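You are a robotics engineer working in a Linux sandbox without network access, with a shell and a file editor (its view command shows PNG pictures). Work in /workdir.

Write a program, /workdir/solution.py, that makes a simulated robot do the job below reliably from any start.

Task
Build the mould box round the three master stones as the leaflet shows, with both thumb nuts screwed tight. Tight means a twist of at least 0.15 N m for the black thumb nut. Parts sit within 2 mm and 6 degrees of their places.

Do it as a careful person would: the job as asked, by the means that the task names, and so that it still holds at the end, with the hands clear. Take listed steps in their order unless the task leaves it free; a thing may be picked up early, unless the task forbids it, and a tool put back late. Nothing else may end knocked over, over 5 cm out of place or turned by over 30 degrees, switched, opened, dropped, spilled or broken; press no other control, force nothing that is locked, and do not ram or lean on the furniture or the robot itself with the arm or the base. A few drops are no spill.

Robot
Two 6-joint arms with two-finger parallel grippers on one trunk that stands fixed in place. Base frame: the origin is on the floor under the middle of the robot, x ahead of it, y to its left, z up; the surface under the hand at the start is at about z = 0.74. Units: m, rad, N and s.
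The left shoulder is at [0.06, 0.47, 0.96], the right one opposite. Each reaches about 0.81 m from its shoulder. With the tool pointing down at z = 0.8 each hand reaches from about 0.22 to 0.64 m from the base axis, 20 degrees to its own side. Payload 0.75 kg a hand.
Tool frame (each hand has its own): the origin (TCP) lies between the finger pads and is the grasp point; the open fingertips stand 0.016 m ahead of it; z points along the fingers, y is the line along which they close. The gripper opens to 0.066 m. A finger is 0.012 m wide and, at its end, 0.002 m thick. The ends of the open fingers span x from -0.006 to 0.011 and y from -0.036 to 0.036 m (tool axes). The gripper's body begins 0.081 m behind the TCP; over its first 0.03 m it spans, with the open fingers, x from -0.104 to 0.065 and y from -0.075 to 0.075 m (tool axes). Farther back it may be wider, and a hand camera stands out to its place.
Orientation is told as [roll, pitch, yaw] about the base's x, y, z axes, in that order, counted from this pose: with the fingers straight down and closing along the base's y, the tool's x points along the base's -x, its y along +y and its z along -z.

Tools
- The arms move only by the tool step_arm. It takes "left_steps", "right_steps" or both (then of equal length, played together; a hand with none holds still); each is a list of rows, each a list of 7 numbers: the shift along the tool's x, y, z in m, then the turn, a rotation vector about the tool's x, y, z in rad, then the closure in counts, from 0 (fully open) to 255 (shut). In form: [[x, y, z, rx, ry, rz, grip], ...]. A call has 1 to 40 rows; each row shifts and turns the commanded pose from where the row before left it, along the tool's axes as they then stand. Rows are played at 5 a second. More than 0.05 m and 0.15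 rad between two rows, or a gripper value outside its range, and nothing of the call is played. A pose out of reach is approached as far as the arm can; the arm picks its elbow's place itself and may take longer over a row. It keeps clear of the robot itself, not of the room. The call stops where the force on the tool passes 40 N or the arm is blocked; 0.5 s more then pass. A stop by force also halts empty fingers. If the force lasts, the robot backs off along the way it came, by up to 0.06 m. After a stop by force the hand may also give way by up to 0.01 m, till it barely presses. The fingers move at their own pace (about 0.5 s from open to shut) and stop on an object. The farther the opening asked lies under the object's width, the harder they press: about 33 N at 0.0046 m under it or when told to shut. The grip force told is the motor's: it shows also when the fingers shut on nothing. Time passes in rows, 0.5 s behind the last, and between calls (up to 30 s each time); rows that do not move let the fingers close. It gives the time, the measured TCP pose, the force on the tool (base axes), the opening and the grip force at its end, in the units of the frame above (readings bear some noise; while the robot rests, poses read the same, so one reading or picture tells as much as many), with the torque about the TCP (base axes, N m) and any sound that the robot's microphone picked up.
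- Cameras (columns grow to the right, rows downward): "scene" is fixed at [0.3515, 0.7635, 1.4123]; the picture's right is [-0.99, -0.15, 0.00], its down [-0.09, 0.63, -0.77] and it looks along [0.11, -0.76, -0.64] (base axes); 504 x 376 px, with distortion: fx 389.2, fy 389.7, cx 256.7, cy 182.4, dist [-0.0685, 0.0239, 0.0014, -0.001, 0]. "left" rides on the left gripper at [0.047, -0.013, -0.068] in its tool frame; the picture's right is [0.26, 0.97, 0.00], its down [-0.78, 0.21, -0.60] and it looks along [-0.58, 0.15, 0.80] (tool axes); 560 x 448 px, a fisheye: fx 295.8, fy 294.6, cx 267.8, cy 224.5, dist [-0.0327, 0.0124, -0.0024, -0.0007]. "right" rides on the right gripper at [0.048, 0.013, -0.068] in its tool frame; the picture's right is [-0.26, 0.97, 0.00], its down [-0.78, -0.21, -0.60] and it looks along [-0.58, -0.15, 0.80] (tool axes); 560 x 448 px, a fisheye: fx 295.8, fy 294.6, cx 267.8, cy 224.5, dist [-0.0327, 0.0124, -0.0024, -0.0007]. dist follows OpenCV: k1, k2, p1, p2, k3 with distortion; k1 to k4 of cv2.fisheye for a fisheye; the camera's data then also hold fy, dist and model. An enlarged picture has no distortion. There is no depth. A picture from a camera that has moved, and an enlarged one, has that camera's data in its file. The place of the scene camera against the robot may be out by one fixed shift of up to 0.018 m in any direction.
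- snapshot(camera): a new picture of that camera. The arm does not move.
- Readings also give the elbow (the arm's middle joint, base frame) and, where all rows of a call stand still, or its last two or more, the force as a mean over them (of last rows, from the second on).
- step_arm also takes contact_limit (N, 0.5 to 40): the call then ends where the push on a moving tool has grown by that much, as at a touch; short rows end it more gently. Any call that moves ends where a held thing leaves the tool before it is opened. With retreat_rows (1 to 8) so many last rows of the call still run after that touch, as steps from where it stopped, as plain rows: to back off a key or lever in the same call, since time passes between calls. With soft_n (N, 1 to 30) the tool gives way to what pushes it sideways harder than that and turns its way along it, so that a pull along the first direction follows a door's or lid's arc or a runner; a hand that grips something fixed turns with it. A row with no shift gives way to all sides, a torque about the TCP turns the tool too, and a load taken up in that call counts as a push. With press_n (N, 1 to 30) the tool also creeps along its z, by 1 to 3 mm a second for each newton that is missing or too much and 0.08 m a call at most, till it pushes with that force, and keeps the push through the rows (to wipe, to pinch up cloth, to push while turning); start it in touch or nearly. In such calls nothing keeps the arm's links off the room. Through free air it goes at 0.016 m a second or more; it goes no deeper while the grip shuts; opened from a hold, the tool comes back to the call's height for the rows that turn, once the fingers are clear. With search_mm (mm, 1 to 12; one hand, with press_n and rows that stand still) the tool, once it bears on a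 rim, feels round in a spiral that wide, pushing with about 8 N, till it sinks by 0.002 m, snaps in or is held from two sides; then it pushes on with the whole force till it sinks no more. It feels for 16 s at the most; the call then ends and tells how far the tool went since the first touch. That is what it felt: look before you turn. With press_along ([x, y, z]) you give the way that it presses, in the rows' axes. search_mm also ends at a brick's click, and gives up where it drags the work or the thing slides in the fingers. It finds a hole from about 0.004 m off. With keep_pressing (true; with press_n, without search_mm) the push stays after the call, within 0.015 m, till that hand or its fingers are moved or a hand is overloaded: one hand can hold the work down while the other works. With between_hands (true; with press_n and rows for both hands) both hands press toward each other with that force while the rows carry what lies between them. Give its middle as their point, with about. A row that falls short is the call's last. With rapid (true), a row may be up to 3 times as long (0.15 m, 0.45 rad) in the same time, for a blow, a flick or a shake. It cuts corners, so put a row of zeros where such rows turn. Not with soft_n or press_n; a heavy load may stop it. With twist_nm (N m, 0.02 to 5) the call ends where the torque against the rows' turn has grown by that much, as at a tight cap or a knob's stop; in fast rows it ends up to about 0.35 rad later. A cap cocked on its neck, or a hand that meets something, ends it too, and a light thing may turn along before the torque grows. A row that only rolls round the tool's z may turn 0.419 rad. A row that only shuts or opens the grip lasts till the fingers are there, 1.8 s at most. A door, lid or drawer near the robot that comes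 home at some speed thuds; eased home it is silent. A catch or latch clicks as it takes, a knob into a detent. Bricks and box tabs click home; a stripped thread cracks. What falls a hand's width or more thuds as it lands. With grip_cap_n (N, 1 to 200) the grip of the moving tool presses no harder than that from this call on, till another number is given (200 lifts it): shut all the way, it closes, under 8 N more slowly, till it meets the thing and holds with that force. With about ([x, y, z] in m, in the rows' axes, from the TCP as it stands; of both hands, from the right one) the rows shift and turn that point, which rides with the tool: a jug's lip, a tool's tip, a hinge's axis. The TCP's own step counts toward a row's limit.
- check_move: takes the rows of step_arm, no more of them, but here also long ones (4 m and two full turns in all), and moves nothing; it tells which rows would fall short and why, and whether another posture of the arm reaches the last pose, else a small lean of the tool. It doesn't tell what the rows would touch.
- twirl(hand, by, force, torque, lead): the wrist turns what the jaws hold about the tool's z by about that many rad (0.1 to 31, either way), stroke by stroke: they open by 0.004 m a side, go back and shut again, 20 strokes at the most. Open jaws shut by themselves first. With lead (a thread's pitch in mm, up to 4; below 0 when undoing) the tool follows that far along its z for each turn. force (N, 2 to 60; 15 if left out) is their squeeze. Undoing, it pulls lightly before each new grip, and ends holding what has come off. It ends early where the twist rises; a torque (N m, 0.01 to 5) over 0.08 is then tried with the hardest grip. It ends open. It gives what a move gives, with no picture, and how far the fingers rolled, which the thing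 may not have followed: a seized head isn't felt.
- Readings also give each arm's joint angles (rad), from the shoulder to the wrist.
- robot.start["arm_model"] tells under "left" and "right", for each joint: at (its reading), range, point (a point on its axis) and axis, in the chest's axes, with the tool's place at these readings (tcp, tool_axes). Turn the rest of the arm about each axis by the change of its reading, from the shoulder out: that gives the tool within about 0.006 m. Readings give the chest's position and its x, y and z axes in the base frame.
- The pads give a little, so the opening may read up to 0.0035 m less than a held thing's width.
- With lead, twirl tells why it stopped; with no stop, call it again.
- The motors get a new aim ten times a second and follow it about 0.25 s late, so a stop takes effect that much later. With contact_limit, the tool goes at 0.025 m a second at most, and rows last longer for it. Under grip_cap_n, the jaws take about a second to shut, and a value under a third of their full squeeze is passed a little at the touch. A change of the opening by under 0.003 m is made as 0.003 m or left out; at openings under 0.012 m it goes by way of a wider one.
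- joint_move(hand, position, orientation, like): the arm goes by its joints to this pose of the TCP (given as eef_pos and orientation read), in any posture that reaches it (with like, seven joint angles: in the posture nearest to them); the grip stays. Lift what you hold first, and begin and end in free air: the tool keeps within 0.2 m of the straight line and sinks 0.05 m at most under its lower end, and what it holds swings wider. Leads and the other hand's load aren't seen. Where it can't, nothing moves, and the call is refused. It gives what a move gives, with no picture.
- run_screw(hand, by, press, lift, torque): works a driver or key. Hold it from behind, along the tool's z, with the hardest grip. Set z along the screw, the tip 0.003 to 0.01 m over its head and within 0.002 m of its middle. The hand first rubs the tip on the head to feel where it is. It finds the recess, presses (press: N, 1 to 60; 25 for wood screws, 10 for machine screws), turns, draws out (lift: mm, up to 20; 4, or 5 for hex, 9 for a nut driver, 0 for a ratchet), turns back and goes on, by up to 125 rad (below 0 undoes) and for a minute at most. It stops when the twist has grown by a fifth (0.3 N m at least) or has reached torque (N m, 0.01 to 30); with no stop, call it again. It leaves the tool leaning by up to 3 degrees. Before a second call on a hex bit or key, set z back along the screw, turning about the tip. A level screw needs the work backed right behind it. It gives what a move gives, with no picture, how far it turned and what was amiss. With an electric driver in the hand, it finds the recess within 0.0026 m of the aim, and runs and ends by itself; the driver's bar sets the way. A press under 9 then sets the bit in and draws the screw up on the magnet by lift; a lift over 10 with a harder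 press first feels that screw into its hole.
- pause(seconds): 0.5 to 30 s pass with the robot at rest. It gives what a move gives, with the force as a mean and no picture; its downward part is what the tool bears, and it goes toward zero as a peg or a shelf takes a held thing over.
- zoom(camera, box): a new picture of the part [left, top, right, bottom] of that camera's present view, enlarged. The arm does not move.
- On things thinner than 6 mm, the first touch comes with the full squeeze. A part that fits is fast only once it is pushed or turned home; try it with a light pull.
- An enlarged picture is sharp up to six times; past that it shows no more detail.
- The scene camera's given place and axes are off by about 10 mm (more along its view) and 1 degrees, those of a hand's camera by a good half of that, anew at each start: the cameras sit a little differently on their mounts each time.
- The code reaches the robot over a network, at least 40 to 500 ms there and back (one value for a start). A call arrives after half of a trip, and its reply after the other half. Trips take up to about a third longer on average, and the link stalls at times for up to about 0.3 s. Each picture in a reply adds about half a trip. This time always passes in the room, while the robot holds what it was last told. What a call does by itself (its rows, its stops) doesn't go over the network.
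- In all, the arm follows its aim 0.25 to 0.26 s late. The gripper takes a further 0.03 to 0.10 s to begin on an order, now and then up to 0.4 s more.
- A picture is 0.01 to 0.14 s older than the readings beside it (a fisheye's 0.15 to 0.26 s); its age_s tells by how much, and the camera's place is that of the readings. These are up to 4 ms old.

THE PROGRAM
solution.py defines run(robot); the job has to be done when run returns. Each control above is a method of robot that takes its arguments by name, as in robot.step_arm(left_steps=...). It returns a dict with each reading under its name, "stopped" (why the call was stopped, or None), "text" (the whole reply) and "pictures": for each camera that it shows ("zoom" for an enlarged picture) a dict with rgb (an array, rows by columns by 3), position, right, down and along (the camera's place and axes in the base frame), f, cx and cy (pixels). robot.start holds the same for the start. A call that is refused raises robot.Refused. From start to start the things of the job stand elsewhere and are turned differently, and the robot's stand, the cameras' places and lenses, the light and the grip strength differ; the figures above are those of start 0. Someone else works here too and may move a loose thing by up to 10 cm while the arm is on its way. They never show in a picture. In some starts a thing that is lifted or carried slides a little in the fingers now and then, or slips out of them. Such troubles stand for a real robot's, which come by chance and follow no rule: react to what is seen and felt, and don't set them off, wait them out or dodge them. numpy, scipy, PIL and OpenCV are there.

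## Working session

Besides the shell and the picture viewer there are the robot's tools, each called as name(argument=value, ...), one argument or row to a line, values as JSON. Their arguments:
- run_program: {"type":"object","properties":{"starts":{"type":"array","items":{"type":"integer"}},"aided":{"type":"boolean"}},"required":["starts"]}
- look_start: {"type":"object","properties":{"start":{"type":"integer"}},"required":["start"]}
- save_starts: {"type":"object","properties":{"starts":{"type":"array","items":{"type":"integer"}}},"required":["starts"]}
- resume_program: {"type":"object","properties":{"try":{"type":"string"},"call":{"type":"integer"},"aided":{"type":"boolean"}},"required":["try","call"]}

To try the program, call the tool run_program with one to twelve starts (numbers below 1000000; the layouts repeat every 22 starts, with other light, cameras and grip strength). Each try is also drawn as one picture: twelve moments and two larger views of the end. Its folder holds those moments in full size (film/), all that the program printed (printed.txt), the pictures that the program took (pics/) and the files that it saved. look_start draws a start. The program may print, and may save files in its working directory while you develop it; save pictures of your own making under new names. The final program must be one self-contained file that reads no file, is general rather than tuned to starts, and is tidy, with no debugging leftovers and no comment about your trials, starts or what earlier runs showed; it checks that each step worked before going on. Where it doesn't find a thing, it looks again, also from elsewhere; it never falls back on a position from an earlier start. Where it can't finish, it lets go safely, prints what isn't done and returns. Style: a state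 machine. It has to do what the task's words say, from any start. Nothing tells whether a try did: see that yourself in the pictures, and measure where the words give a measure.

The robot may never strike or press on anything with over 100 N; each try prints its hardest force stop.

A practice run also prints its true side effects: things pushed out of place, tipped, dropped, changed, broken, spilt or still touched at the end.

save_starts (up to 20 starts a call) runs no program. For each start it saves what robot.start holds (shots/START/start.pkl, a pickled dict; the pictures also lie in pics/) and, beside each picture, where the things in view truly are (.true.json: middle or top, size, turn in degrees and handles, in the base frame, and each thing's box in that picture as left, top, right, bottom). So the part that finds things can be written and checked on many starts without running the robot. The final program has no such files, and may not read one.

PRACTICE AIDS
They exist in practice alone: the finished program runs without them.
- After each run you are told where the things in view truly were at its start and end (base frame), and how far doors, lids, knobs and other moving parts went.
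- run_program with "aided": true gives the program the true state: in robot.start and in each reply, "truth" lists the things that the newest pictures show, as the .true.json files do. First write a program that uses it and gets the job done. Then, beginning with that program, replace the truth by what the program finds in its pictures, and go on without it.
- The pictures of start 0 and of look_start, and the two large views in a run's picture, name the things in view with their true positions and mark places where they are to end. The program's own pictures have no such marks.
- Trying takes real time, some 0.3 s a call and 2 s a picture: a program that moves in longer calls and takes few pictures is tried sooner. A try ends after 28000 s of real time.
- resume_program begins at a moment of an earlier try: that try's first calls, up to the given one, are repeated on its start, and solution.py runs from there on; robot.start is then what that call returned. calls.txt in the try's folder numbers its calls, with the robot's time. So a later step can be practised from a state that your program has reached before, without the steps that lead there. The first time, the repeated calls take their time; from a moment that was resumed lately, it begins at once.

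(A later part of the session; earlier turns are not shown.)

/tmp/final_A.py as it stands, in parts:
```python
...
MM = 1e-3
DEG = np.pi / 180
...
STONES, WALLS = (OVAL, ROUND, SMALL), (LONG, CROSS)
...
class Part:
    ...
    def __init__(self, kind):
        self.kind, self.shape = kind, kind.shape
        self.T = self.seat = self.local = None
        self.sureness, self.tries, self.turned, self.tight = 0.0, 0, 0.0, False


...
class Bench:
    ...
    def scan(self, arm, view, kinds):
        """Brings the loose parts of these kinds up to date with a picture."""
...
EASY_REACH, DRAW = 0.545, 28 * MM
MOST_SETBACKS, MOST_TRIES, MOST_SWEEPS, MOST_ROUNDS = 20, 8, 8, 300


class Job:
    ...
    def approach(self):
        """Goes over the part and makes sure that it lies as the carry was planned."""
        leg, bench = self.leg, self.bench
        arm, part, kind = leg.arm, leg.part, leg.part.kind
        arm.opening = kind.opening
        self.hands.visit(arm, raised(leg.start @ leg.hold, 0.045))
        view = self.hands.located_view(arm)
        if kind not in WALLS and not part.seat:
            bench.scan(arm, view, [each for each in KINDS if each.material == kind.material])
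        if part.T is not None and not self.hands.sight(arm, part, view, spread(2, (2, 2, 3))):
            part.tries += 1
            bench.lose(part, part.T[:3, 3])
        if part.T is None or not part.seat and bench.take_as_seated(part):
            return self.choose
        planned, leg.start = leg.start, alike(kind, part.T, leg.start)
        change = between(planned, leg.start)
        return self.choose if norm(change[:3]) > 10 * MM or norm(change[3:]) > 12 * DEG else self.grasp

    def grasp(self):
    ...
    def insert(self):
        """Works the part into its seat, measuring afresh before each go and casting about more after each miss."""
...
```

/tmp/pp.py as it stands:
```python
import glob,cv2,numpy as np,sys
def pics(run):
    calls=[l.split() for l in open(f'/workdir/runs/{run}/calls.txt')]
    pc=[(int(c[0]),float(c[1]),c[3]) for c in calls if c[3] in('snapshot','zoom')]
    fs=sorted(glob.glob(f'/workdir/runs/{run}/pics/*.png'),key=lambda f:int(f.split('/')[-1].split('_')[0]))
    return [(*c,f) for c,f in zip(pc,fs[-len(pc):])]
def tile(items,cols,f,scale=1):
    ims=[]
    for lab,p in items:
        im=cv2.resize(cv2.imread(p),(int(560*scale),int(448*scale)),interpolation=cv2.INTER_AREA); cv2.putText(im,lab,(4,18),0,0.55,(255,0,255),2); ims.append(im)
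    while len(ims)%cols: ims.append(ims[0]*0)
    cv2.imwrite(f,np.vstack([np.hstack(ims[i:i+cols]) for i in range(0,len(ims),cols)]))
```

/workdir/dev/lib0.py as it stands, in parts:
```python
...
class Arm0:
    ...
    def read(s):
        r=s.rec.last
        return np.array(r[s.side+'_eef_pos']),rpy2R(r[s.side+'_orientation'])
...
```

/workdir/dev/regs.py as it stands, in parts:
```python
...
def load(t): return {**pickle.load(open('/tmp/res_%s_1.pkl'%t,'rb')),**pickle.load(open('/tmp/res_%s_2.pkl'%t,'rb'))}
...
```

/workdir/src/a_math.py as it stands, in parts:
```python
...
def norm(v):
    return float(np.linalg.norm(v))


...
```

```bash
cd /workdir; grep -n -E " leg |found (round|oval)|SETBACK|NO WAY" runs/034_start76/log.txt | cut -c1-170 | head -50; python - <<'E'
import json,glob,numpy as np,os,sys
sys.path.insert(0,'/tmp')
from pp import *
np.set_printoptions(precision=2,suppress=True,linewidth=200)
P=np.array([0.306,-0.497,0.757])
for c,t,n,f in pics('034_start76')[:75]:
    d=json.load(open(f[:-3]+'json'))
    v=P-np.array(d['position'])
    x,y,z=[v@np.array(d[k]) for k in('right','down','along')]
    th=np.arctan2(np.hypot(x,y),z); r=np.hypot(x,y)
    u,w=d['cx']+d['f']*th*x/r,d['cy']+d['f']*th*y/r
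    print(c,t,os.path.basename(f),np.array(d['position']),'dist %.2f px %d %d'%(np.linalg.norm(v),u,w), 'IN' if 0<u<560 and 0<w<448 else '')
E
```

```text
29:35|58 found oval stone <356.3 -387.1 756.7 tilt0/-69 yaw3> 5.64
32:38|64 found oval stone <355.7 -384.9 758.0 tilt0/60 yaw3> 6.49
170:138|268 found oval stone <356.5 -384.9 756.9 tilt0/-58 yaw2> 4.66
174:141|272 found oval stone <354.9 -384.7 756.6 tilt0/-99 yaw2> 6.51
182:147|284 found oval stone <354.8 -384.5 756.7 tilt0/-113 yaw2> 6.44
238:207|411 found oval stone <356.0 -382.5 757.1 tilt0/160 yaw-177> 4.61
245:213|425 found oval stone <355.9 -382.9 757.4 tilt0/144 yaw3> 1.89
252:219|439 found round stone <303.1 -498.6 756.1 tilt16/-86 yaw1> 4.65
253:219|439 found oval stone <357.1 -381.7 756.5 tilt0/159 yaw-177> 3.86
259:219|439 leg right small stone <589.0 -49.4 755.6 tilt0/71 yaw84> to small stone <-7.6 0.0 15.6 tilt130/0 yaw180> 8.42
298:254|504 leg right oval stone <354.8 -384.5 756.7 tilt0/-113 yaw2> to None <3.6 0.0 17.5 tilt180/0 yaw180> 6.67
300:257|515 found oval stone <355.0 -383.5 758.5 tilt0/-175 yaw-177> 9.61
301:257|515 found round stone <301.6 -501.5 754.9 tilt18/-91 yaw1> 5.09
316:270|534 leg left oval stone <334.0 -133.9 758.3 tilt0/-152 yaw-91> to oval stone <-5.2 0.0 17.0 tilt142/0 yaw180> 5.03
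318:275|548 found oval stone <332.4 -132.9 758.9 tilt0/-0 yaw89> 4.72
345:296|577 leg right round stone <301.6 -501.5 754.9 tilt18/-91 yaw-79> to round stone <3.6 0.0 17.5 tilt180/0 yaw180> 3.65
347:301|592 found round stone <302.2 -499.3 756.6 tilt16/-91 yaw1> 7.39
375:324|623 leg left cone <421.9 301.0 767.9 tilt0/180 yaw30> to None <-5.2 0.0 22.5 tilt142/0 yaw180> 7.25
392:342|668 leg right cone <333.5 -134.2 759.3 tilt79/90 yaw46> to cone of the small stone <-5.2 0.0 22.5 tilt142/0 yaw180> 4.71
430:377|732 leg left cone <462.9 266.7 767.5 tilt0/-12 yaw20> to cone of the round stone <-5.2 0.0 22.5 tilt142/0 yaw180> 4.42
469:412|796 leg left cone <603.6 76.2 758.6 tilt0/102 yaw-40> to cone of the oval stone <-3.4 0.0 23.1 tilt150/0 yaw180> 4.18
507:444|843 leg left long wall <446.3 155.6 774.0 tilt0/0 yaw-1> to near long wall <-5.2 0.0 23.5 tilt142/0 yaw180> 7.99
538:469|893 leg right long wall <405.5 -95.3 784.0 tilt0/0 yaw90> to far long wall <-1.1 0.0 24.4 tilt160/0 yaw180> 3.73
569:495|946 leg left long wall <445.9 110.5 774.0 tilt0/0 yaw-1> to near long wall <-5.2 0.0 23.5 tilt142/0 yaw180> 4.28
601:523|1002 leg right cross wall <502.7 -300.8 771.5 tilt0/0 yaw-1> to cross wall 1 <-25.1 0.0 22.4 tilt160/0 yaw180> 5.54
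663:573|1079 leg right cross wall <501.4 -442.8 771.5 tilt0/0 yaw-1> to cross wall 2 <-22.7 0.0 22.4 tilt170/0 yaw180> 3.59
715:614|1140 leg right cross wall <502.2 -348.1 771.5 tilt0/0 yaw-1> to cross wall 3 <-22.7 0.0 22.4 tilt170/0 yaw180> 3.56
772:660|1208 leg right cross wall <501.8 -395.5 771.5 tilt0/0 yaw-1> to cross wall 4 <-22.7 0.0 22.4 tilt170/0 yaw180> 3.55
827:704|1274 leg left thumb nut <467.2 208.1 756.6 tilt0/-141 yaw-90> to None <3.6 0.0 13.0 tilt180/0 yaw180> 5.66
844:722|1305 leg right thumb nut <334.0 23.9 757.8 tilt0/117 yaw69> to right thumb nut <-1.1 0.0 13.4 tilt160/0 yaw180> 4.07
880:755|1356 leg left thumb nut <590.3 275.7 755.8 tilt0/-2 yaw11> to left thumb nut <-1.1 0.0 13.4 tilt160/0 yaw180> 3.92
5 7.8 006_left.png [0.31 0.12 1.07] dist 0.69 px -64 143 
6 8.0 007_left.png [0.31 0.12 1.07] dist 0.69 px -64 143 
9 12.3 011_left.png [0.33 0.09 1.03] dist 0.65 px 49 174 IN
10 12.5 012_left.png [0.33 0.09 1.03] dist 0.65 px 49 174 IN
13 16.5 015_left.png [0.42 0.1  0.96] dist 0.64 px 87 241 IN
16 22.7 019_left.png [0.25 0.03 0.98] dist 0.57 px -55 172 
19 28.5 023_left.png [0.35 0.28 1.  ] dist 0.82 px 26 341 IN
22 33.9 027_left.png [0.38 0.29 0.96] dist 0.81 px -175 50 
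27 45.6 034_right.png [ 0.41 -0.17  1.09] dist 0.48 px 59 -99 
28 45.9 035_right.png [ 0.41 -0.17  1.09] dist 0.48 px 59 -100 
31 51.7 039_right.png [ 0.39 -0.26  0.95] dist 0.31 px 63 -310 
32 51.9 040_right.png [ 0.39 -0.26  0.95] dist 0.31 px 63 -310 
35 58.0 044_right.png [ 0.29 -0.17  0.99] dist 0.40 px -13 116 
38 63.8 048_right.png [ 0.33 -0.45  1.  ] dist 0.25 px 229 -16 
41 69.1 052_right.png [ 0.39 -0.41  0.95] dist 0.23 px 34 -88 
46 77.5 058_left.png [0.29 0.37 0.98] dist 0.90 px 36 301 IN
49 83.8 062_left.png [0.54 0.34 0.98] dist 0.89 px 15 286 IN
52 91.5 066_left.png [0.21 0.19 0.96] dist 0.72 px -118 119 
55 97.7 070_left.png [0.44 0.1  0.96] dist 0.64 px -132 73 
58 101.7 073_left.png [0.45 0.07 0.96] dist 0.61 px -123 77 
61 108.5 077_left.png [0.58 0.23 0.92] dist 0.79 px 70 206 IN
64 112.8 081_left.png [0.54 0.21 0.96] dist 0.77 px -25 204 
67 116.5 085_left.png [0.5  0.13 0.92] dist 0.68 px 28 181 IN
70 121.3 088_left.png [0.46 0.24 0.96] dist 0.78 px -100 146 
73 125.5 092_left.png [0.43 0.16 0.98] dist 0.70 px -51 208 
76 130.1 096_left.png [0.51 0.1  0.96] dist 0.66 px -81 137 
79 134.8 099_left.png [0.48 0.16 0.96] dist 0.71 px -165 39 
82 140.1 103_left.png [0.43 0.14 0.98] dist 0.69 px 56 288 IN
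85 146.5 106_left.png [0.33 0.03 0.96] dist 0.57 px -121 64 
88 150.4 110_left.png [0.45 0.04 0.92] dist 0.58 px -142 62 
91 156.1 114_left.png [0.53 0.28 0.96] dist 0.83 px -43 196 
96 170.2 120_right.png [ 0.49 -0.16  0.98] dist 0.45 px -25 -212 
99 174.2 123_right.png [ 0.47 -0.11  0.95] dist 0.47 px -186 -52 
104 188.7 129_left.png [0.52 0.22 0.98] dist 0.78 px -157 2 
109 202.7 135_right.png [ 0.47 -0.14  0.95] dist 0.44 px -176 -52 
114 215.1 141_left.png [0.43 0.36 0.98] dist 0.89 px -45 244 
117 220.2 144_left.png [0.54 0.32 0.99] dist 0.88 px -78 206 
122 234.5 151_right.png [ 0.56 -0.28  0.95] dist 0.39 px 429 -356 
127 247.0 157_left.png [0.38 0.3  1.  ] dist 0.83 px -136 102 
130 251.9 160_left.png [0.52 0.25 0.99] dist 0.81 px -113 -196 
135 263.6 166_right.png [ 0.32 -0.22  0.96] dist 0.34 px -97 3 
138 267.7 169_right.png [ 0.24 -0.16  0.95] dist 0.40 px -63 129 
141 272.3 172_right.png [ 0.4  -0.21  0.98] dist 0.38 px -44 76 
144 278.4 176_right.png [ 0.55 -0.26  0.98] dist 0.41 px 180 -311 
147 283.8 179_right.png [ 0.41 -0.22  0.99] dist 0.38 px -10 79 
150 288.8 182_right.png [ 0.23 -0.17  0.98] dist 0.41 px -77 15 
155 301.2 188_left.png [0.52 0.35 0.98] dist 0.91 px -155 83 
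160 314.9 194_right.png [ 0.54 -0.29  0.98] dist 0.38 px 189 -303 
163 318.5 197_right.png [ 0.52 -0.39  0.98] dist 0.33 px 379 -247 
166 325.6 200_right.png [0.18 0.01 0.98] dist 0.56 px -120 101 
171 338.7 206_left.png [0.18 0.16 0.98] dist 0.71 px -63 203 
176 352.0 212_right.png [ 0.56 -0.35  0.98] dist 0.37 px 390 -274 
179 357.1 215_right.png [ 0.44 -0.37  0.98] dist 0.29 px 88 -166 
182 361.9 218_right.png [ 0.41 -0.43  0.98] dist 0.26 px 309 -165 
185 366.7 221_right.png [ 0.48 -0.35  0.96] dist 0.30 px 0 -243 
188 370.4 224_right.png [ 0.43 -0.41  0.95] dist 0.25 px 65 -225 
191 374.1 228_right.png [ 0.45 -0.44  0.98] dist 0.27 px 247 -211 
194 379.8 231_right.png [ 0.25 -0.28  0.98] dist 0.32 px 51 -160 
197 385.9 234_right.png [ 0.55 -0.42  0.98] dist 0.34 px 414 -242 
202 398.9 240_left.png [0.52 0.35 0.99] dist 0.91 px -167 -80 
207 411.3 245_right.png [ 0.25 -0.48  0.95] dist 0.20 px 158 -31 
210 418.4 249_right.png [ 0.55 -0.46  0.98] dist 0.34 px 429 -223 
213 425.3 252_right.png [ 0.26 -0.42  0.95] dist 0.22 px 111 -143 
216 432.1 255_right.png [ 0.54 -0.5   0.98] dist 0.33 px 445 -206 
219 439.2 258_right.png [ 0.21 -0.54  0.95] dist 0.22 px 220 65 IN
222 454.3 262_right.png [ 0.56 -0.13  0.82] dist 0.45 px 852 -319 
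223 455.0 263_zoom.png [ 0.56 -0.13  0.82] dist 0.45 px 1406 -366 
229 464.3 269_right.png [ 0.56 -0.13  0.82] dist 0.45 px 857 -305 
230 464.5 270_zoom.png [ 0.56 -0.13  0.82] dist 0.45 px 1103 -386 
234 476.9 275_right.png [ 0.36 -0.15  0.81] dist 0.36 px -220 237 
235 477.2 276_zoom.png [ 0.36 -0.15  0.81] dist 0.36 px -410 374 
241 486.7 282_right.png [ 0.36 -0.15  0.79] dist 0.35 px -220 266 
242 487.0 283_zoom.png [ 0.36 -0.15  0.79] dist 0.35 px -411 415 
249 500.7 291_right.png [ 0.36 -0.15  0.79] dist 0.35 px -215 250 
250 501.0 292_zoom.png [ 0.36 -0.15  0.79] dist 0.35 px -402 393 
```

```bash
cd /workdir; python - <<'E'
exec(open('/workdir/dev/sub.py').read())
import inspect
print(open('/workdir/dev/sub.py').read())
E
python - <<'E'
import re
def sub(f,a,b):
    s=open(f).read(); assert s.count(a)==1,(f,a,s.count(a)); open(f,'w').write(s.replace(a,b))
sub('src/k_bench.py',"        self.sureness, self.tries, self.turned, self.tight = 0.0, 0, 0.0, False\n",
    "        self.sureness, self.tries, self.replans, self.turned, self.tight = 0.0, 0, 0, 0.0, False\n")
sub('src/n_job.py',"MOST_SETBACKS, MOST_TRIES, MOST_SWEEPS, MOST_ROUNDS = 20, 8, 8, 300\n",
    "MOST_SETBACKS, MOST_TRIES, MOST_REPLANS, MOST_SWEEPS, MOST_ROUNDS = 20, 8, 3, 8, 300\n")
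sub('src/n_job.py','''        """Goes over the part and makes sure that it lies as the carry was planned."""\n''',
'''        """Goes over the part and makes sure that it lies as the carry was planned.

        Where one view after another tells of a different pose, the latest stands as long as its edges show.
        """
''')
sub('src/n_job.py',"        if kind not in WALLS and not part.seat:\n            bench.scan(arm, view, [each",
    "        if kind not in WALLS and not part.seat and part.replans < MOST_REPLANS:\n            bench.scan(arm, view, [each")
sub('src/n_job.py',"        return self.choose if norm(change[:3]) > 10 * MM or norm(change[3:]) > 12 * DEG else self.grasp\n",
'''        as_planned = norm(change[:3]) <= 10 * MM and norm(change[3:]) <= 12 * DEG
        part.replans = 0 if as_planned else part.replans + 1
        return self.grasp if as_planned else self.choose
''')
E
python dev/build.py --final && python dev/lint.py; diff /tmp/final_A.py solution.py; cp solution.py /tmp/final_B.py; rm -rf /tmp/src_B; cp -r src /tmp/src_B; python -c "import ast;ast.parse(open('solution.py').read());import solution;print('imports')"
```

```text
def sub(f,a,b,n=1):
    p='/workdir/'+f; s=open(p).read(); assert s.count(a)>=1,(f,a); assert n==0 or s.count(a)==n,(f,a,s.count(a)); open(p,'w').write(s.replace(a,b))
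def cut(f,a,b,new):
    p='/workdir/'+f; s=open(p).read(); i=s.index(a); j=s.index(b,i) if b else len(s); open(p,'w').write(s[:i]+new+s[j:])

unused names {'JOINTS', 'PASSING', 'PASSING_COV', 'MOUNT', 'FOOT'}
undefined {'pace'}
unused attrs set()
1361c1361
<         self.sureness, self.tries, self.turned, self.tight = 0.0, 0, 0.0, False
---
>         self.sureness, self.tries, self.replans, self.turned, self.tight = 0.0, 0, 0, 0.0, False
2052c2052
< MOST_SETBACKS, MOST_TRIES, MOST_SWEEPS, MOST_ROUNDS = 20, 8, 8, 300
---
> MOST_SETBACKS, MOST_TRIES, MOST_REPLANS, MOST_SWEEPS, MOST_ROUNDS = 20, 8, 3, 8, 300
2191c2191,2194
<         """Goes over the part and makes sure that it lies as the carry was planned."""
---
>         """Goes over the part and makes sure that it lies as the carry was planned.
> 
>         Where one view after another tells of a different pose, the latest stands as long as its edges show.
>         """
2197c2200
<         if kind not in WALLS and not part.seat:
---
>         if kind not in WALLS and not part.seat and part.replans < MOST_REPLANS:
2206c2209,2211
<         return self.choose if norm(change[:3]) > 10 * MM or norm(change[3:]) > 12 * DEG else self.grasp
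---
>         as_planned = norm(change[:3]) <= 10 * MM and norm(change[3:]) <= 12 * DEG
>         part.replans = 0 if as_planned else part.replans + 1
>         return self.grasp if as_planned else self.choose
imports
```

```bash
cd /workdir; grep -n -E "\b(JOINTS|PASSING|PASSING_COV|MOUNT|FOOT|pace)\b" solution.py | cut -c1-170; awk 'length>120' solution.py | wc -l; grep -n -i -E "#D|truth|open\(|pickle|imwrite|start [0-9]" solution.py | head
```

```text
780:    JOINTS, FOOT, MOUNT, PASSING, SIZE = slice(0, 6), slice(6, 9), slice(9, 15), slice(15, 21), 21
781:    PASSING_COV = spread(0.7, 0.15)
786:                    np.full(3, 0.4 * DEG), np.sqrt(np.diag(self.PASSING_COV))]
805:        T = link.forward(q + own[self.JOINTS]) @ inv(link.forward(q)) @ read
806:        return nudged(shifted(T, own[self.FOOT]), own[self.PASSING])
811:        q = self.links[side].inverse(shifted(nudged(T, -own[self.PASSING]), -own[self.FOOT]))
812:        return q - own[self.JOINTS]
815:        return nudged(nominal, (self.x if x is None else x)[self.span(side, self.MOUNT)])
819:        keep, own = np.exp(-distance / 0.15), self.span(side, self.PASSING)
823:        self.P[own, own] += self.PASSING_COV * (1 - keep ** 2)
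1193:    def line(self, arm, *goals, free=True, pace=12 * MM):
1198:            count = int(max(norm(twist[:3]) / pace, norm(twist[3:]) / 0.08)) + 1
2015:            self.rig.line(arm, shifted(start, shift + lag - MM * Z), free=False, pace=3 * MM)
0
```

run_program(
  starts=[88,89,90,91,92,93,94,95,96,97,101,123],
)

```text
start 88: the program ran to its end; ended at 1906 s after 1002 calls; force stops 0; side effects: none; picture: runs/035_start88/film.png
truly, at the start (base frame, m): oval master stone middle [0.383, -0.349, 0.758], turned -93.0 degrees; orange sprue cone middle [0.37, 0.305, 0.768], turned 78.0 degrees; round master stone middle [0.361, -0.165, 0.758], turned -24.0 degrees; orange sprue cone middle [0.434, 0.355, 0.768], turned -52.0 degrees; small master stone middle [0.37, -0.01, 0.758], turned -32.0 degrees; orange sprue cone middle [0.464, 0.299, 0.768], turned -119.0 degrees; long white wall middle [0.493, 0.214, 0.774], turned 0.0 degrees; long white wall middle [0.493, 0.259, 0.774], turned 0.0 degrees; teal cross wall middle [0.553, -0.196, 0.771], turned 0.0 degrees; teal cross wall middle [0.553, -0.243, 0.771], turned 0.0 degrees; teal cross wall middle [0.553, -0.29, 0.771], turned 0.0 degrees; teal cross wall middle [0.553, -0.337, 0.771], turned 0.0 degrees; black thumb nut middle [0.619, 0.303, 0.757], turned 88.0 degrees; black thumb nut middle [0.626, 0.415, 0.755], turned -162.0 degrees; mould box base middle [0.513, 0.009, 0.785], turned -90.0 degrees; casting work board middle [0.493, 0.009, 0.754], turned -90.0 degrees
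truly, at the end (base frame, m): oval master stone middle [0.51, 0.091, 0.768], turned -88.0 degrees; orange sprue cone middle [0.512, -0.074, 0.782], turned 119.0 degrees; round master stone middle [0.511, 0.008, 0.768], turned 37.0 degrees; orange sprue cone middle [0.511, 0.008, 0.782], turned -141.0 degrees; small master stone middle [0.512, -0.074, 0.768], turned -90.0 degrees; orange sprue cone middle [0.51, 0.091, 0.782], turned -139.0 degrees; long white wall middle [0.567, 0.009, 0.784], turned -89.0 degrees; long white wall middle [0.455, 0.008, 0.784], turned -89.0 degrees; teal cross wall middle [0.51, 0.049, 0.786], turned 1.0 degrees; teal cross wall middle [0.51, 0.131, 0.786], turned 1.0 degrees; teal cross wall middle [0.511, -0.033, 0.786], turned 1.0 degrees; teal cross wall middle [0.512, -0.115, 0.786], turned 1.0 degrees; black thumb nut middle [0.509, 0.143, 0.817], turned 80.0 degrees; black thumb nut middle [0.513, -0.126, 0.817], turned 41.0 degrees
Setback: the right arm was stopped
The mould box is built and both nuts are tight.

start 89: the program ran to its end; ended at 1823 s after 982 calls; force stops 0; side effects: none; picture: runs/035_start89/film.png
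truly, at the start (base frame, m): oval master stone middle [0.327, -0.397, 0.757], turned 158.0 degrees; orange sprue cone middle [0.494, 0.307, 0.768], turned -130.0 degrees; orange sprue cone middle [0.543, 0.301, 0.768], turned 125.0 degrees; small master stone middle [0.354, -0.229, 0.758], turned 8.0 degrees; orange sprue cone middle [0.408, 0.285, 0.768], turned -178.0 degrees; long white wall middle [0.443, 0.214, 0.774], turned 0.0 degrees; long white wall middle [0.443, 0.259, 0.774], turned 0.0 degrees; teal cross wall middle [0.503, -0.196, 0.771], turned 0.0 degrees; teal cross wall middle [0.503, -0.243, 0.771], turned 0.0 degrees; teal cross wall middle [0.503, -0.29, 0.771], turned 0.0 degrees; teal cross wall middle [0.503, -0.337, 0.771], turned 0.0 degrees; black thumb nut middle [0.363, 0.364, 0.757], turned -143.0 degrees; black thumb nut middle [0.482, 0.379, 0.757], turned 104.0 degrees; mould box base middle [0.463, 0.009, 0.785], turned -90.0 degrees; casting work board middle [0.443, 0.009, 0.754], turned -90.0 degrees
truly, at the end (base frame, m): oval master stone middle [0.461, 0.095, 0.768], turned 90.0 degrees; orange sprue cone middle [0.461, 0.095, 0.782], turned -149.0 degrees; round master stone middle [0.461, 0.013, 0.768], turned 165.0 degrees; orange sprue cone middle [0.461, 0.013, 0.782], turned 125.0 degrees; small master stone middle [0.46, -0.069, 0.768], turned -90.0 degrees; orange sprue cone middle [0.46, -0.069, 0.782], turned -140.0 degrees; long white wall middle [0.517, 0.012, 0.784], turned -90.0 degrees; long white wall middle [0.405, 0.012, 0.784], turned -90.0 degrees; teal cross wall middle [0.461, 0.053, 0.786], turned 0.0 degrees; teal cross wall middle [0.461, 0.135, 0.786], turned 0.0 degrees; teal cross wall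 middle [0.46, -0.111, 0.786], turned 0.0 degrees; teal cross wall middle [0.46, -0.029, 0.786], turned 0.0 degrees; black thumb nut middle [0.462, 0.147, 0.817], turned 178.0 degrees; black thumb nut middle [0.461, -0.122, 0.817], turned 31.0 degrees
The mould box is built and both nuts are tight.

start 90: the program ran to its end; ended at 1815 s after 971 calls; force stops 0; side effects: none; picture: runs/035_start90/film.png
truly, at the start (base frame, m): oval master stone middle [0.358, -0.381, 0.758], turned -86.0 degrees; orange sprue cone middle [0.367, 0.271, 0.768], turned -34.0 degrees; round master stone middle [0.294, -0.477, 0.758], turned 14.0 degrees; orange sprue cone middle [0.583, -0.04, 0.768], turned 135.0 degrees; small master stone middle [0.285, -0.179, 0.756], turned -152.0 degrees; orange sprue cone middle [0.309, 0.191, 0.768], turned 84.0 degrees; long white wall middle [0.443, 0.114, 0.774], turned 0.0 degrees; long white wall middle [0.443, 0.159, 0.774], turned 0.0 degrees; teal cross wall middle [0.503, -0.296, 0.771], turned 0.0 degrees; teal cross wall middle [0.503, -0.343, 0.771], turned 0.0 degrees; teal cross wall middle [0.503, -0.39, 0.771], turned 0.0 degrees; teal cross wall middle [0.503, -0.437, 0.771], turned 0.0 degrees; black thumb nut middle [0.41, 0.287, 0.757], turned 100.0 degrees; black thumb nut middle [0.284, 0.073, 0.754], turned -16.0 degrees; mould box base middle [0.463, -0.091, 0.785], turned -90.0 degrees; casting work board middle [0.443, -0.091, 0.754], turned -90.0 degrees
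truly, at the end (base frame, m): oval master stone middle [0.46, -0.008, 0.768], turned -89.0 degrees; orange sprue cone middle [0.46, -0.09, 0.782], turned 6.0 degrees; round master stone middle [0.46, -0.09, 0.768], turned 150.0 degrees; orange sprue cone middle [0.46, -0.172, 0.782], turned 94.0 degrees; small master stone middle [0.46, -0.172, 0.768], turned 90.0 degrees; orange sprue cone middle [0.46, -0.008, 0.782], turned 134.0 degrees; long white wall middle [0.404, -0.09, 0.784], turned -90.0 degrees; long white wall middle [0.516, -0.09, 0.784], turned -90.0 degrees; teal cross wall middle [0.46, 0.033, 0.786], turned 0.0 degrees; teal cross wall middle [0.46, -0.049, 0.786], turned 0.0 degrees; teal cross wall middle [0.46, -0.13, 0.786], turned 0.0 degrees; teal cross wall middle [0.459, -0.212, 0.786], turned 0.0 degrees; black thumb nut middle [0.459, 0.045, 0.817], turned 100.0 degrees; black thumb nut middle [0.46, -0.224, 0.817], turned 165.0 degrees; mould box base middle [0.46, -0.09, 0.785], turned -90.0 degrees
The mould box is built and both nuts are tight.

start 91: the program ran to its end; ended at 1831 s after 971 calls; force stops 0; side effects: none; picture: runs/035_start91/film.png
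truly, at the start (base frame, m): oval master stone middle [0.408, -0.281, 0.758], turned -86.0 degrees; orange sprue cone middle [0.338, 0.318, 0.759], turned 66.0 degrees; round master stone middle [0.375, -0.2, 0.758], turned -4.0 degrees; orange sprue cone middle [0.493, 0.313, 0.768], turned -34.0 degrees; small master stone middle [0.353, -0.09, 0.758], turned -175.0 degrees; orange sprue cone middle [0.609, 0.307, 0.768], turned 60.0 degrees; long white wall middle [0.493, 0.214, 0.774], turned 0.0 degrees; long white wall middle [0.493, 0.259, 0.774], turned 0.0 degrees; teal cross wall middle [0.553, -0.196, 0.771], turned 0.0 degrees; teal cross wall middle [0.553, -0.243, 0.771], turned 0.0 degrees; teal cross wall middle [0.553, -0.29, 0.771], turned 0.0 degrees; teal cross wall middle [0.553, -0.337, 0.771], turned 0.0 degrees; black thumb nut middle [0.474, 0.378, 0.757], turned 174.0 degrees; black thumb nut middle [0.354, 0.164, 0.757], turned 123.0 degrees; mould box base middle [0.513, 0.009, 0.785], turned -90.0 degrees; casting work board middle [0.493, 0.009, 0.754], turned -90.0 degrees
truly, at the end (base frame, m): oval master stone middle [0.516, 0.101, 0.768], turned 93.0 degrees; round master stone middle [0.52, 0.019, 0.768], turned -49.0 degrees; orange sprue cone middle [0.516, 0.101, 0.782], turned -22.0 degrees; small master stone middle [0.524, -0.062, 0.768], turned 92.0 degrees; orange sprue cone middle [0.52, 0.019, 0.782], turned 3.0 degrees; long white wall middle [0.576, 0.022, 0.784], turned -87.0 degrees; long white wall middle [0.464, 0.017, 0.784], turned -87.0 degrees; teal cross wall middle [0.518, 0.06, 0.786], turned 3.0 degrees; teal cross wall middle [0.522, -0.022, 0.786], turned 3.0 degrees; teal cross wall middle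 [0.514, 0.142, 0.786], turned 3.0 degrees; black thumb nut middle [0.513, 0.154, 0.817], turned 116.0 degrees
The mould box is built and both nuts are tight.

start 92: the program ran to its end; ended at 1798 s after 1008 calls; force stops 0; side effects: none; picture: runs/035_start92/film.png
truly, at the start (base frame, m): oval master stone middle [0.49, -0.388, 0.758], turned -89.0 degrees; orange sprue cone middle [0.581, 0.096, 0.768], turned 63.0 degrees; round master stone middle [0.337, -0.215, 0.758], turned 164.0 degrees; orange sprue cone middle [0.486, 0.303, 0.768], turned -4.0 degrees; small master stone middle [0.29, 0.109, 0.758], turned -86.0 degrees; orange sprue cone middle [0.331, 0.366, 0.768], turned 65.0 degrees; long white wall middle [0.443, 0.214, 0.774], turned 0.0 degrees; long white wall middle [0.443, 0.259, 0.774], turned 0.0 degrees; teal cross wall middle [0.503, -0.196, 0.771], turned 0.0 degrees; teal cross wall middle [0.503, -0.243, 0.771], turned 0.0 degrees; teal cross wall middle [0.503, -0.29, 0.771], turned 0.0 degrees; teal cross wall middle [0.503, -0.337, 0.771], turned 0.0 degrees; black thumb nut middle [0.579, 0.382, 0.757], turned 52.0 degrees; black thumb nut middle [0.431, 0.404, 0.757], turned -155.0 degrees; mould box base middle [0.463, 0.009, 0.785], turned -90.0 degrees; casting work board middle [0.443, 0.009, 0.754], turned -90.0 degrees
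truly, at the end (base frame, m): oval master stone middle [0.466, 0.093, 0.768], turned 90.0 degrees; orange sprue cone middle [0.462, -0.072, 0.782], turned 22.0 degrees; round master stone middle [0.464, 0.011, 0.768], turned 114.0 degrees; orange sprue cone middle [0.466, 0.093, 0.782], turned -27.0 degrees; small master stone middle [0.462, -0.071, 0.768], turned 89.0 degrees; orange sprue cone middle [0.464, 0.011, 0.782], turned -36.0 degrees; long white wall middle [0.52, 0.009, 0.784], turned -91.0 degrees; long white wall middle [0.408, 0.012, 0.784], turned -91.0 degrees; teal cross wall middle [0.465, 0.051, 0.786], turned -1.0 degrees; teal cross wall middle [0.467, 0.133, 0.786], turned -2.0 degrees; teal cross wall middle [0.461, -0.112, 0.786], turned -1.0 degrees; teal cross wall middle [0.463, -0.03, 0.786], turned -1.0 degrees; black thumb nut middle [0.466, 0.145, 0.817], turned -14.0 degrees; black thumb nut middle [0.461, -0.124, 0.817], turned 44.0 degrees
The mould box is built and both nuts are tight.

start 93: the program ran to its end; ended at 1821 s after 959 calls; force stops 0; side effects: none; picture: runs/035_start93/film.png
truly, at the start (base frame, m): oval master stone middle [0.368, -0.108, 0.758], turned 63.0 degrees; orange sprue cone middle [0.622, 0.181, 0.768], turned -107.0 degrees; round master stone middle [0.42, -0.314, 0.758], turned 151.0 degrees; orange sprue cone middle [0.383, 0.124, 0.768], turned 114.0 degrees; small master stone middle [0.52, -0.382, 0.758], turned -106.0 degrees; orange sprue cone middle [0.452, 0.399, 0.768], turned -171.0 degrees; long white wall middle [0.493, 0.214, 0.774], turned 0.0 degrees; long white wall middle [0.493, 0.259, 0.774], turned 0.0 degrees; teal cross wall middle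 [0.553, -0.196, 0.771], turned 0.0 degrees; teal cross wall middle [0.553, -0.243, 0.771], turned 0.0 degrees; teal cross wall middle [0.553, -0.29, 0.771], turned 0.0 degrees; teal cross wall middle [0.553, -0.337, 0.771], turned 0.0 degrees; black thumb nut middle [0.45, 0.302, 0.757], turned 97.0 degrees; black thumb nut middle [0.635, 0.298, 0.757], turned -5.0 degrees; casting work board middle [0.493, 0.009, 0.754], turned -90.0 degrees; mould box base middle [0.513, 0.009, 0.785], turned -90.0 degrees
truly, at the end (base frame, m): oval master stone middle [0.514, 0.092, 0.768], turned 90.0 degrees; orange sprue cone middle [0.513, 0.01, 0.782], turned -167.0 degrees; round master stone middle [0.513, 0.01, 0.768], turned 120.0 degrees; orange sprue cone middle [0.514, 0.092, 0.782], turned 129.0 degrees; long white wall middle [0.569, 0.01, 0.784], turned -91.0 degrees; long white wall middle [0.457, 0.012, 0.784], turned -91.0 degrees; teal cross wall middle [0.514, 0.051, 0.786], turned -1.0 degrees; teal cross wall middle [0.515, 0.134, 0.786], turned -1.0 degrees; teal cross wall middle [0.513, -0.031, 0.786], turned -1.0 degrees; teal cross wall middle [0.512, -0.112, 0.786], turned -1.0 degrees; black thumb nut middle [0.512, -0.124, 0.817], turned -75.0 degrees; black thumb nut middle [0.515, 0.145, 0.817], turned -27.0 degrees
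The mould box is built and both nuts are tight.

start 94: the program ran to its end; ended at 2059 s after 1034 calls; force stops 0; side effects: none; picture: runs/035_start94/film.png
truly, at the start (base frame, m): oval master stone middle [0.59, -0.435, 0.758], turned -92.0 degrees; orange sprue cone middle [0.439, 0.105, 0.768], turned 151.0 degrees; round master stone middle [0.453, -0.401, 0.758], turned -91.0 degrees; orange sprue cone middle [0.543, 0.254, 0.768], turned -107.0 degrees; small master stone middle [0.389, -0.079, 0.757], turned 67.0 degrees; orange sprue cone middle [0.619, 0.332, 0.757], turned 178.0 degrees; long white wall middle [0.543, 0.164, 0.774], turned 0.0 degrees; long white wall middle [0.543, 0.209, 0.774], turned 0.0 degrees; teal cross wall middle [0.603, -0.246, 0.771], turned 0.0 degrees; teal cross wall middle [0.603, -0.293, 0.771], turned 0.0 degrees; teal cross wall middle [0.603, -0.34, 0.771], turned 0.0 degrees; teal cross wall middle [0.603, -0.387, 0.771], turned 0.0 degrees; black thumb nut middle [0.406, 0.041, 0.757], turned -10.0 degrees; black thumb nut middle [0.702, 0.308, 0.754], turned 101.0 degrees; casting work board middle [0.543, -0.041, 0.754], turned -90.0 degrees; mould box base middle [0.563, -0.041, 0.785], turned -90.0 degrees
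truly, at the end (base frame, m): oval master stone middle [0.54, 0.037, 0.768], turned -93.0 degrees; orange sprue cone middle [0.53, -0.127, 0.782], turned 87.0 degrees; round master stone middle [0.535, -0.044, 0.768], turned -3.0 degrees; orange sprue cone middle [0.54, 0.038, 0.782], turned -91.0 degrees; small master stone middle [0.53, -0.127, 0.768], turned -93.0 degrees; orange sprue cone middle [0.535, -0.045, 0.782], turned 5.0 degrees; long white wall middle [0.478, -0.041, 0.784], turned -94.0 degrees; long white wall middle [0.59, -0.048, 0.784], turned -94.0 degrees; teal cross wall middle [0.537, -0.003, 0.786], turned -3.0 degrees; teal cross wall middle [0.542, 0.079, 0.786], turned -3.0 degrees; teal cross wall middle [0.532, -0.086, 0.786], turned -3.0 degrees; teal cross wall middle [0.527, -0.167, 0.786], turned -3.0 degrees; black thumb nut middle [0.526, -0.179, 0.817], turned 160.0 degrees; black thumb nut middle [0.543, 0.089, 0.817], turned 100.0 degrees
Setback: the right arm was stopped
The mould box is built and both nuts are tight.

start 95: the program ran to its end; ended at 1582 s after 931 calls; force stops 0; side effects: none; picture: runs/035_start95/film.png
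truly, at the start (base frame, m): oval master stone middle [0.326, -0.295, 0.758], turned -108.0 degrees; orange sprue cone middle [0.59, 0.416, 0.759], turned -52.0 degrees; round master stone middle [0.504, -0.395, 0.757], turned 73.0 degrees; orange sprue cone middle [0.457, 0.417, 0.759], turned -82.0 degrees; small master stone middle [0.3, -0.066, 0.758], turned 134.0 degrees; orange sprue cone middle [0.535, 0.317, 0.768], turned -38.0 degrees; long white wall middle [0.443, 0.214, 0.774], turned 0.0 degrees; long white wall middle [0.443, 0.259, 0.774], turned 0.0 degrees; teal cross wall middle [0.503, -0.196, 0.771], turned 0.0 degrees; teal cross wall middle [0.503, -0.243, 0.771], turned 0.0 degrees; teal cross wall middle [0.503, -0.29, 0.771], turned 0.0 degrees; teal cross wall middle [0.503, -0.337, 0.771], turned 0.0 degrees; black thumb nut middle [0.288, 0.069, 0.755], turned 62.0 degrees; black thumb nut middle [0.354, 0.062, 0.757], turned 94.0 degrees; casting work board middle [0.443, 0.009, 0.754], turned -90.0 degrees; mould box base middle [0.463, 0.009, 0.785], turned -90.0 degrees
truly, at the end (base frame, m): oval master stone middle [0.463, 0.099, 0.768], turned 90.0 degrees; orange sprue cone middle [0.463, 0.017, 0.782], turned -82.0 degrees; round master stone middle [0.463, 0.017, 0.768], turned -165.0 degrees; orange sprue cone middle [0.463, 0.099, 0.782], turned -92.0 degrees; small master stone middle [0.465, -0.065, 0.768], turned -90.0 degrees; orange sprue cone middle [0.464, -0.065, 0.782], turned -7.0 degrees; long white wall middle [0.52, 0.017, 0.784], turned -90.0 degrees; long white wall middle [0.408, 0.017, 0.784], turned -90.0 degrees; teal cross wall middle [0.464, 0.058, 0.786], turned 0.0 degrees; teal cross wall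 middle [0.464, 0.141, 0.786], turned 0.0 degrees; teal cross wall middle [0.464, -0.024, 0.786], turned 0.0 degrees; teal cross wall middle [0.464, -0.106, 0.786], turned 0.0 degrees; black thumb nut middle [0.464, -0.117, 0.817], turned 139.0 degrees; black thumb nut middle [0.463, 0.152, 0.817], turned 72.0 degrees
The mould box is built and both nuts are tight.

start 96: the program ran to its end; ended at 1847 s after 966 calls; force stops 0; side effects: none; picture: runs/035_start96/film.png
truly, at the start (base frame, m): oval master stone middle [0.374, -0.316, 0.758], turned -137.0 degrees; orange sprue cone middle [0.351, 0.301, 0.756], turned -89.0 degrees; round master stone middle [0.349, -0.168, 0.758], turned -144.0 degrees; orange sprue cone middle [0.465, 0.281, 0.768], turned 165.0 degrees; small master stone middle [0.484, -0.497, 0.756], turned 94.0 degrees; orange sprue cone middle [0.475, 0.201, 0.768], turned -99.0 degrees; long white wall middle [0.493, 0.114, 0.774], turned 0.0 degrees; long white wall middle [0.493, 0.159, 0.774], turned 0.0 degrees; teal cross wall middle [0.553, -0.296, 0.771], turned 0.0 degrees; teal cross wall middle [0.553, -0.343, 0.771], turned 0.0 degrees; teal cross wall middle [0.553, -0.39, 0.771], turned 0.0 degrees; teal cross wall middle [0.553, -0.437, 0.771], turned 0.0 degrees; black thumb nut middle [0.64, 0.282, 0.757], turned 43.0 degrees; black thumb nut middle [0.398, 0.056, 0.757], turned -49.0 degrees; mould box base middle [0.513, -0.091, 0.785], turned -90.0 degrees; casting work board middle [0.493, -0.091, 0.754], turned -90.0 degrees
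truly, at the end (base frame, m): oval master stone middle [0.514, -0.006, 0.768], turned -91.0 degrees; orange sprue cone middle [0.513, -0.089, 0.782], turned -152.0 degrees; round master stone middle [0.513, -0.089, 0.768], turned -108.0 degrees; orange sprue cone middle [0.511, -0.171, 0.782], turned 136.0 degrees; small master stone middle [0.511, -0.171, 0.768], turned 89.0 degrees; orange sprue cone middle [0.514, -0.007, 0.782], turned -41.0 degrees; long white wall middle [0.456, -0.087, 0.784], turned -91.0 degrees; long white wall middle [0.568, -0.09, 0.784], turned -91.0 degrees; teal cross wall middle [0.515, 0.034, 0.786], turned -1.0 degrees; teal cross wall middle [0.513, -0.048, 0.786], turned -1.0 degrees; teal cross wall middle [0.511, -0.13, 0.786], turned -1.0 degrees; teal cross wall middle [0.509, -0.212, 0.786], turned -1.0 degrees; black thumb nut middle [0.515, 0.046, 0.817], turned -12.0 degrees; black thumb nut middle [0.51, -0.223, 0.817], turned -82.0 degrees
The mould box is built and both nuts are tight.

start 97: the program ran to its end; ended at 2533 s after 1160 calls; force stops 0; side effects: none; picture: runs/035_start97/film.png
truly, at the start (base frame, m): oval master stone middle [0.369, -0.323, 0.758], turned 132.0 degrees; orange sprue cone middle [0.427, 0.379, 0.748], turned -9.0 degrees; round master stone middle [0.361, -0.418, 0.758], turned 177.0 degrees; orange sprue cone middle [0.371, 0.014, 0.768], turned 166.0 degrees; small master stone middle [0.345, -0.185, 0.758], turned 95.0 degrees; orange sprue cone middle [0.542, 0.26, 0.768], turned 66.0 degrees; long white wall middle [0.493, 0.164, 0.774], turned 0.0 degrees; long white wall middle [0.493, 0.209, 0.774], turned 0.0 degrees; teal cross wall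 middle [0.553, -0.246, 0.771], turned 0.0 degrees; teal cross wall middle [0.553, -0.293, 0.771], turned 0.0 degrees; teal cross wall middle [0.553, -0.34, 0.771], turned 0.0 degrees; teal cross wall middle [0.553, -0.387, 0.771], turned 0.0 degrees; black thumb nut middle [0.391, 0.292, 0.757], turned 162.0 degrees; black thumb nut middle [0.638, 0.072, 0.757], turned 70.0 degrees; casting work board middle [0.493, -0.041, 0.754], turned -90.0 degrees; mould box base middle [0.513, -0.041, 0.785], turned -90.0 degrees
truly, at the end (base frame, m): oval master stone middle [0.511, 0.04, 0.768], turned -91.0 degrees; orange sprue cone middle [0.509, -0.043, 0.782], turned -144.0 degrees; round master stone middle [0.509, -0.043, 0.768], turned -79.0 degrees; orange sprue cone middle [0.507, -0.124, 0.782], turned 145.0 degrees; small master stone middle [0.507, -0.124, 0.768], turned 89.0 degrees; orange sprue cone middle [0.511, 0.04, 0.782], turned 36.0 degrees; long white wall middle [0.453, -0.041, 0.784], turned -91.0 degrees; long white wall middle [0.565, -0.043, 0.784], turned -91.0 degrees; teal cross wall middle [0.511, 0.081, 0.786], turned -1.0 degrees; teal cross wall middle [0.509, -0.001, 0.786], turned -1.0 degrees; teal cross wall middle [0.507, -0.165, 0.786], turned -1.0 degrees; teal cross wall middle [0.508, -0.083, 0.786], turned -1.0 degrees; black thumb nut middle [0.512, 0.092, 0.817], turned 71.0 degrees; black thumb nut middle [0.506, -0.177, 0.817], turned -77.0 degrees
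Setback: the cone doesn't go in
The mould box is built and both nuts are tight.

start 101: the program ran to its end; ended at 2085 s after 1023 calls; force stops 0; side effects: none; picture: runs/035_start101/film.png
truly, at the start (base frame, m): oval master stone middle [0.347, -0.323, 0.758], turned 163.0 degrees; orange sprue cone middle [0.278, -0.037, 0.752], turned 89.0 degrees; round master stone middle [0.478, -0.494, 0.757], turned 22.0 degrees; orange sprue cone middle [0.314, 0.329, 0.748], turned -138.0 degrees; small master stone middle [0.284, -0.181, 0.756], turned 53.0 degrees; orange sprue cone middle [0.378, 0.315, 0.759], turned -76.0 degrees; long white wall middle [0.443, 0.114, 0.774], turned 0.0 degrees; long white wall middle [0.443, 0.159, 0.774], turned 0.0 degrees; teal cross wall middle [0.503, -0.296, 0.771], turned 0.0 degrees; teal cross wall middle [0.503, -0.343, 0.771], turned 0.0 degrees; teal cross wall middle [0.503, -0.39, 0.771], turned 0.0 degrees; teal cross wall middle [0.503, -0.437, 0.771], turned 0.0 degrees; black thumb nut middle [0.299, 0.234, 0.757], turned -87.0 degrees; black thumb nut middle [0.435, 0.285, 0.757], turned 166.0 degrees; mould box base middle [0.463, -0.091, 0.785], turned -90.0 degrees; casting work board middle [0.443, -0.091, 0.754], turned -90.0 degrees
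truly, at the end (base frame, m): oval master stone middle [0.465, -0.009, 0.768], turned 88.0 degrees; orange sprue cone middle [0.461, -0.173, 0.782], turned 46.0 degrees; round master stone middle [0.463, -0.091, 0.768], turned 140.0 degrees; orange sprue cone middle [0.462, -0.091, 0.782], turned 98.0 degrees; small master stone middle [0.461, -0.173, 0.768], turned -92.0 degrees; orange sprue cone middle [0.465, -0.008, 0.782], turned -68.0 degrees; long white wall middle [0.407, -0.09, 0.784], turned -91.0 degrees; long white wall middle [0.519, -0.092, 0.784], turned -91.0 degrees; teal cross wall middle [0.465, 0.032, 0.786], turned -1.0 degrees; teal cross wall middle [0.461, -0.214, 0.786], turned -1.0 degrees; teal cross wall middle [0.462, -0.132, 0.786], turned -1.0 degrees; teal cross wall middle [0.464, -0.05, 0.786], turned -1.0 degrees; black thumb nut middle [0.46, -0.226, 0.817], turned -89.0 degrees; black thumb nut middle [0.465, 0.043, 0.817], turned 158.0 degrees; mould box base middle [0.463, -0.091, 0.785], turned -91.0 degrees
The mould box is built and both nuts are tight.

start 123: the program ran to its end; ended at 1728 s after 988 calls; force stops 0; side effects: none; picture: runs/035_start123/film.png
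truly, at the start (base frame, m): oval master stone middle [0.347, -0.323, 0.758], turned 163.0 degrees; orange sprue cone middle [0.278, -0.037, 0.752], turned 89.0 degrees; round master stone middle [0.478, -0.494, 0.757], turned 22.0 degrees; orange sprue cone middle [0.314, 0.329, 0.748], turned -138.0 degrees; small master stone middle [0.284, -0.181, 0.756], turned 53.0 degrees; orange sprue cone middle [0.378, 0.315, 0.759], turned -76.0 degrees; long white wall middle [0.443, 0.114, 0.774], turned 0.0 degrees; long white wall middle [0.443, 0.159, 0.774], turned 0.0 degrees; teal cross wall middle [0.503, -0.296, 0.771], turned 0.0 degrees; teal cross wall middle [0.503, -0.343, 0.771], turned 0.0 degrees; teal cross wall middle [0.503, -0.39, 0.771], turned 0.0 degrees; teal cross wall middle [0.503, -0.437, 0.771], turned 0.0 degrees; black thumb nut middle [0.299, 0.234, 0.757], turned -87.0 degrees; black thumb nut middle [0.435, 0.285, 0.757], turned 166.0 degrees; mould box base middle [0.463, -0.091, 0.785], turned -90.0 degrees; casting work board middle [0.443, -0.091, 0.754], turned -90.0 degrees
truly, at the end (base frame, m): oval master stone middle [0.46, -0.01, 0.768], turned 90.0 degrees; orange sprue cone middle [0.462, -0.175, 0.782], turned 48.0 degrees; round master stone middle [0.461, -0.093, 0.768], turned 154.0 degrees; orange sprue cone middle [0.46, -0.093, 0.782], turned 115.0 degrees; small master stone middle [0.462, -0.175, 0.768], turned -90.0 degrees; orange sprue cone middle [0.46, -0.01, 0.782], turned -74.0 degrees; long white wall middle [0.517, -0.092, 0.784], turned -89.0 degrees; long white wall middle [0.405, -0.094, 0.784], turned -89.0 degrees; teal cross wall middle [0.459, 0.03, 0.786], turned 1.0 degrees; teal cross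 wall middle [0.462, -0.216, 0.786], turned 1.0 degrees; teal cross wall middle [0.46, -0.052, 0.786], turned 1.0 degrees; teal cross wall middle [0.461, -0.134, 0.786], turned 1.0 degrees; black thumb nut middle [0.463, -0.227, 0.817], turned 163.0 degrees; black thumb nut middle [0.459, 0.042, 0.817], turned 103.0 degrees; mould box base middle [0.461, -0.093, 0.785], turned -89.0 degrees
The mould box is built and both nuts are tight.
```

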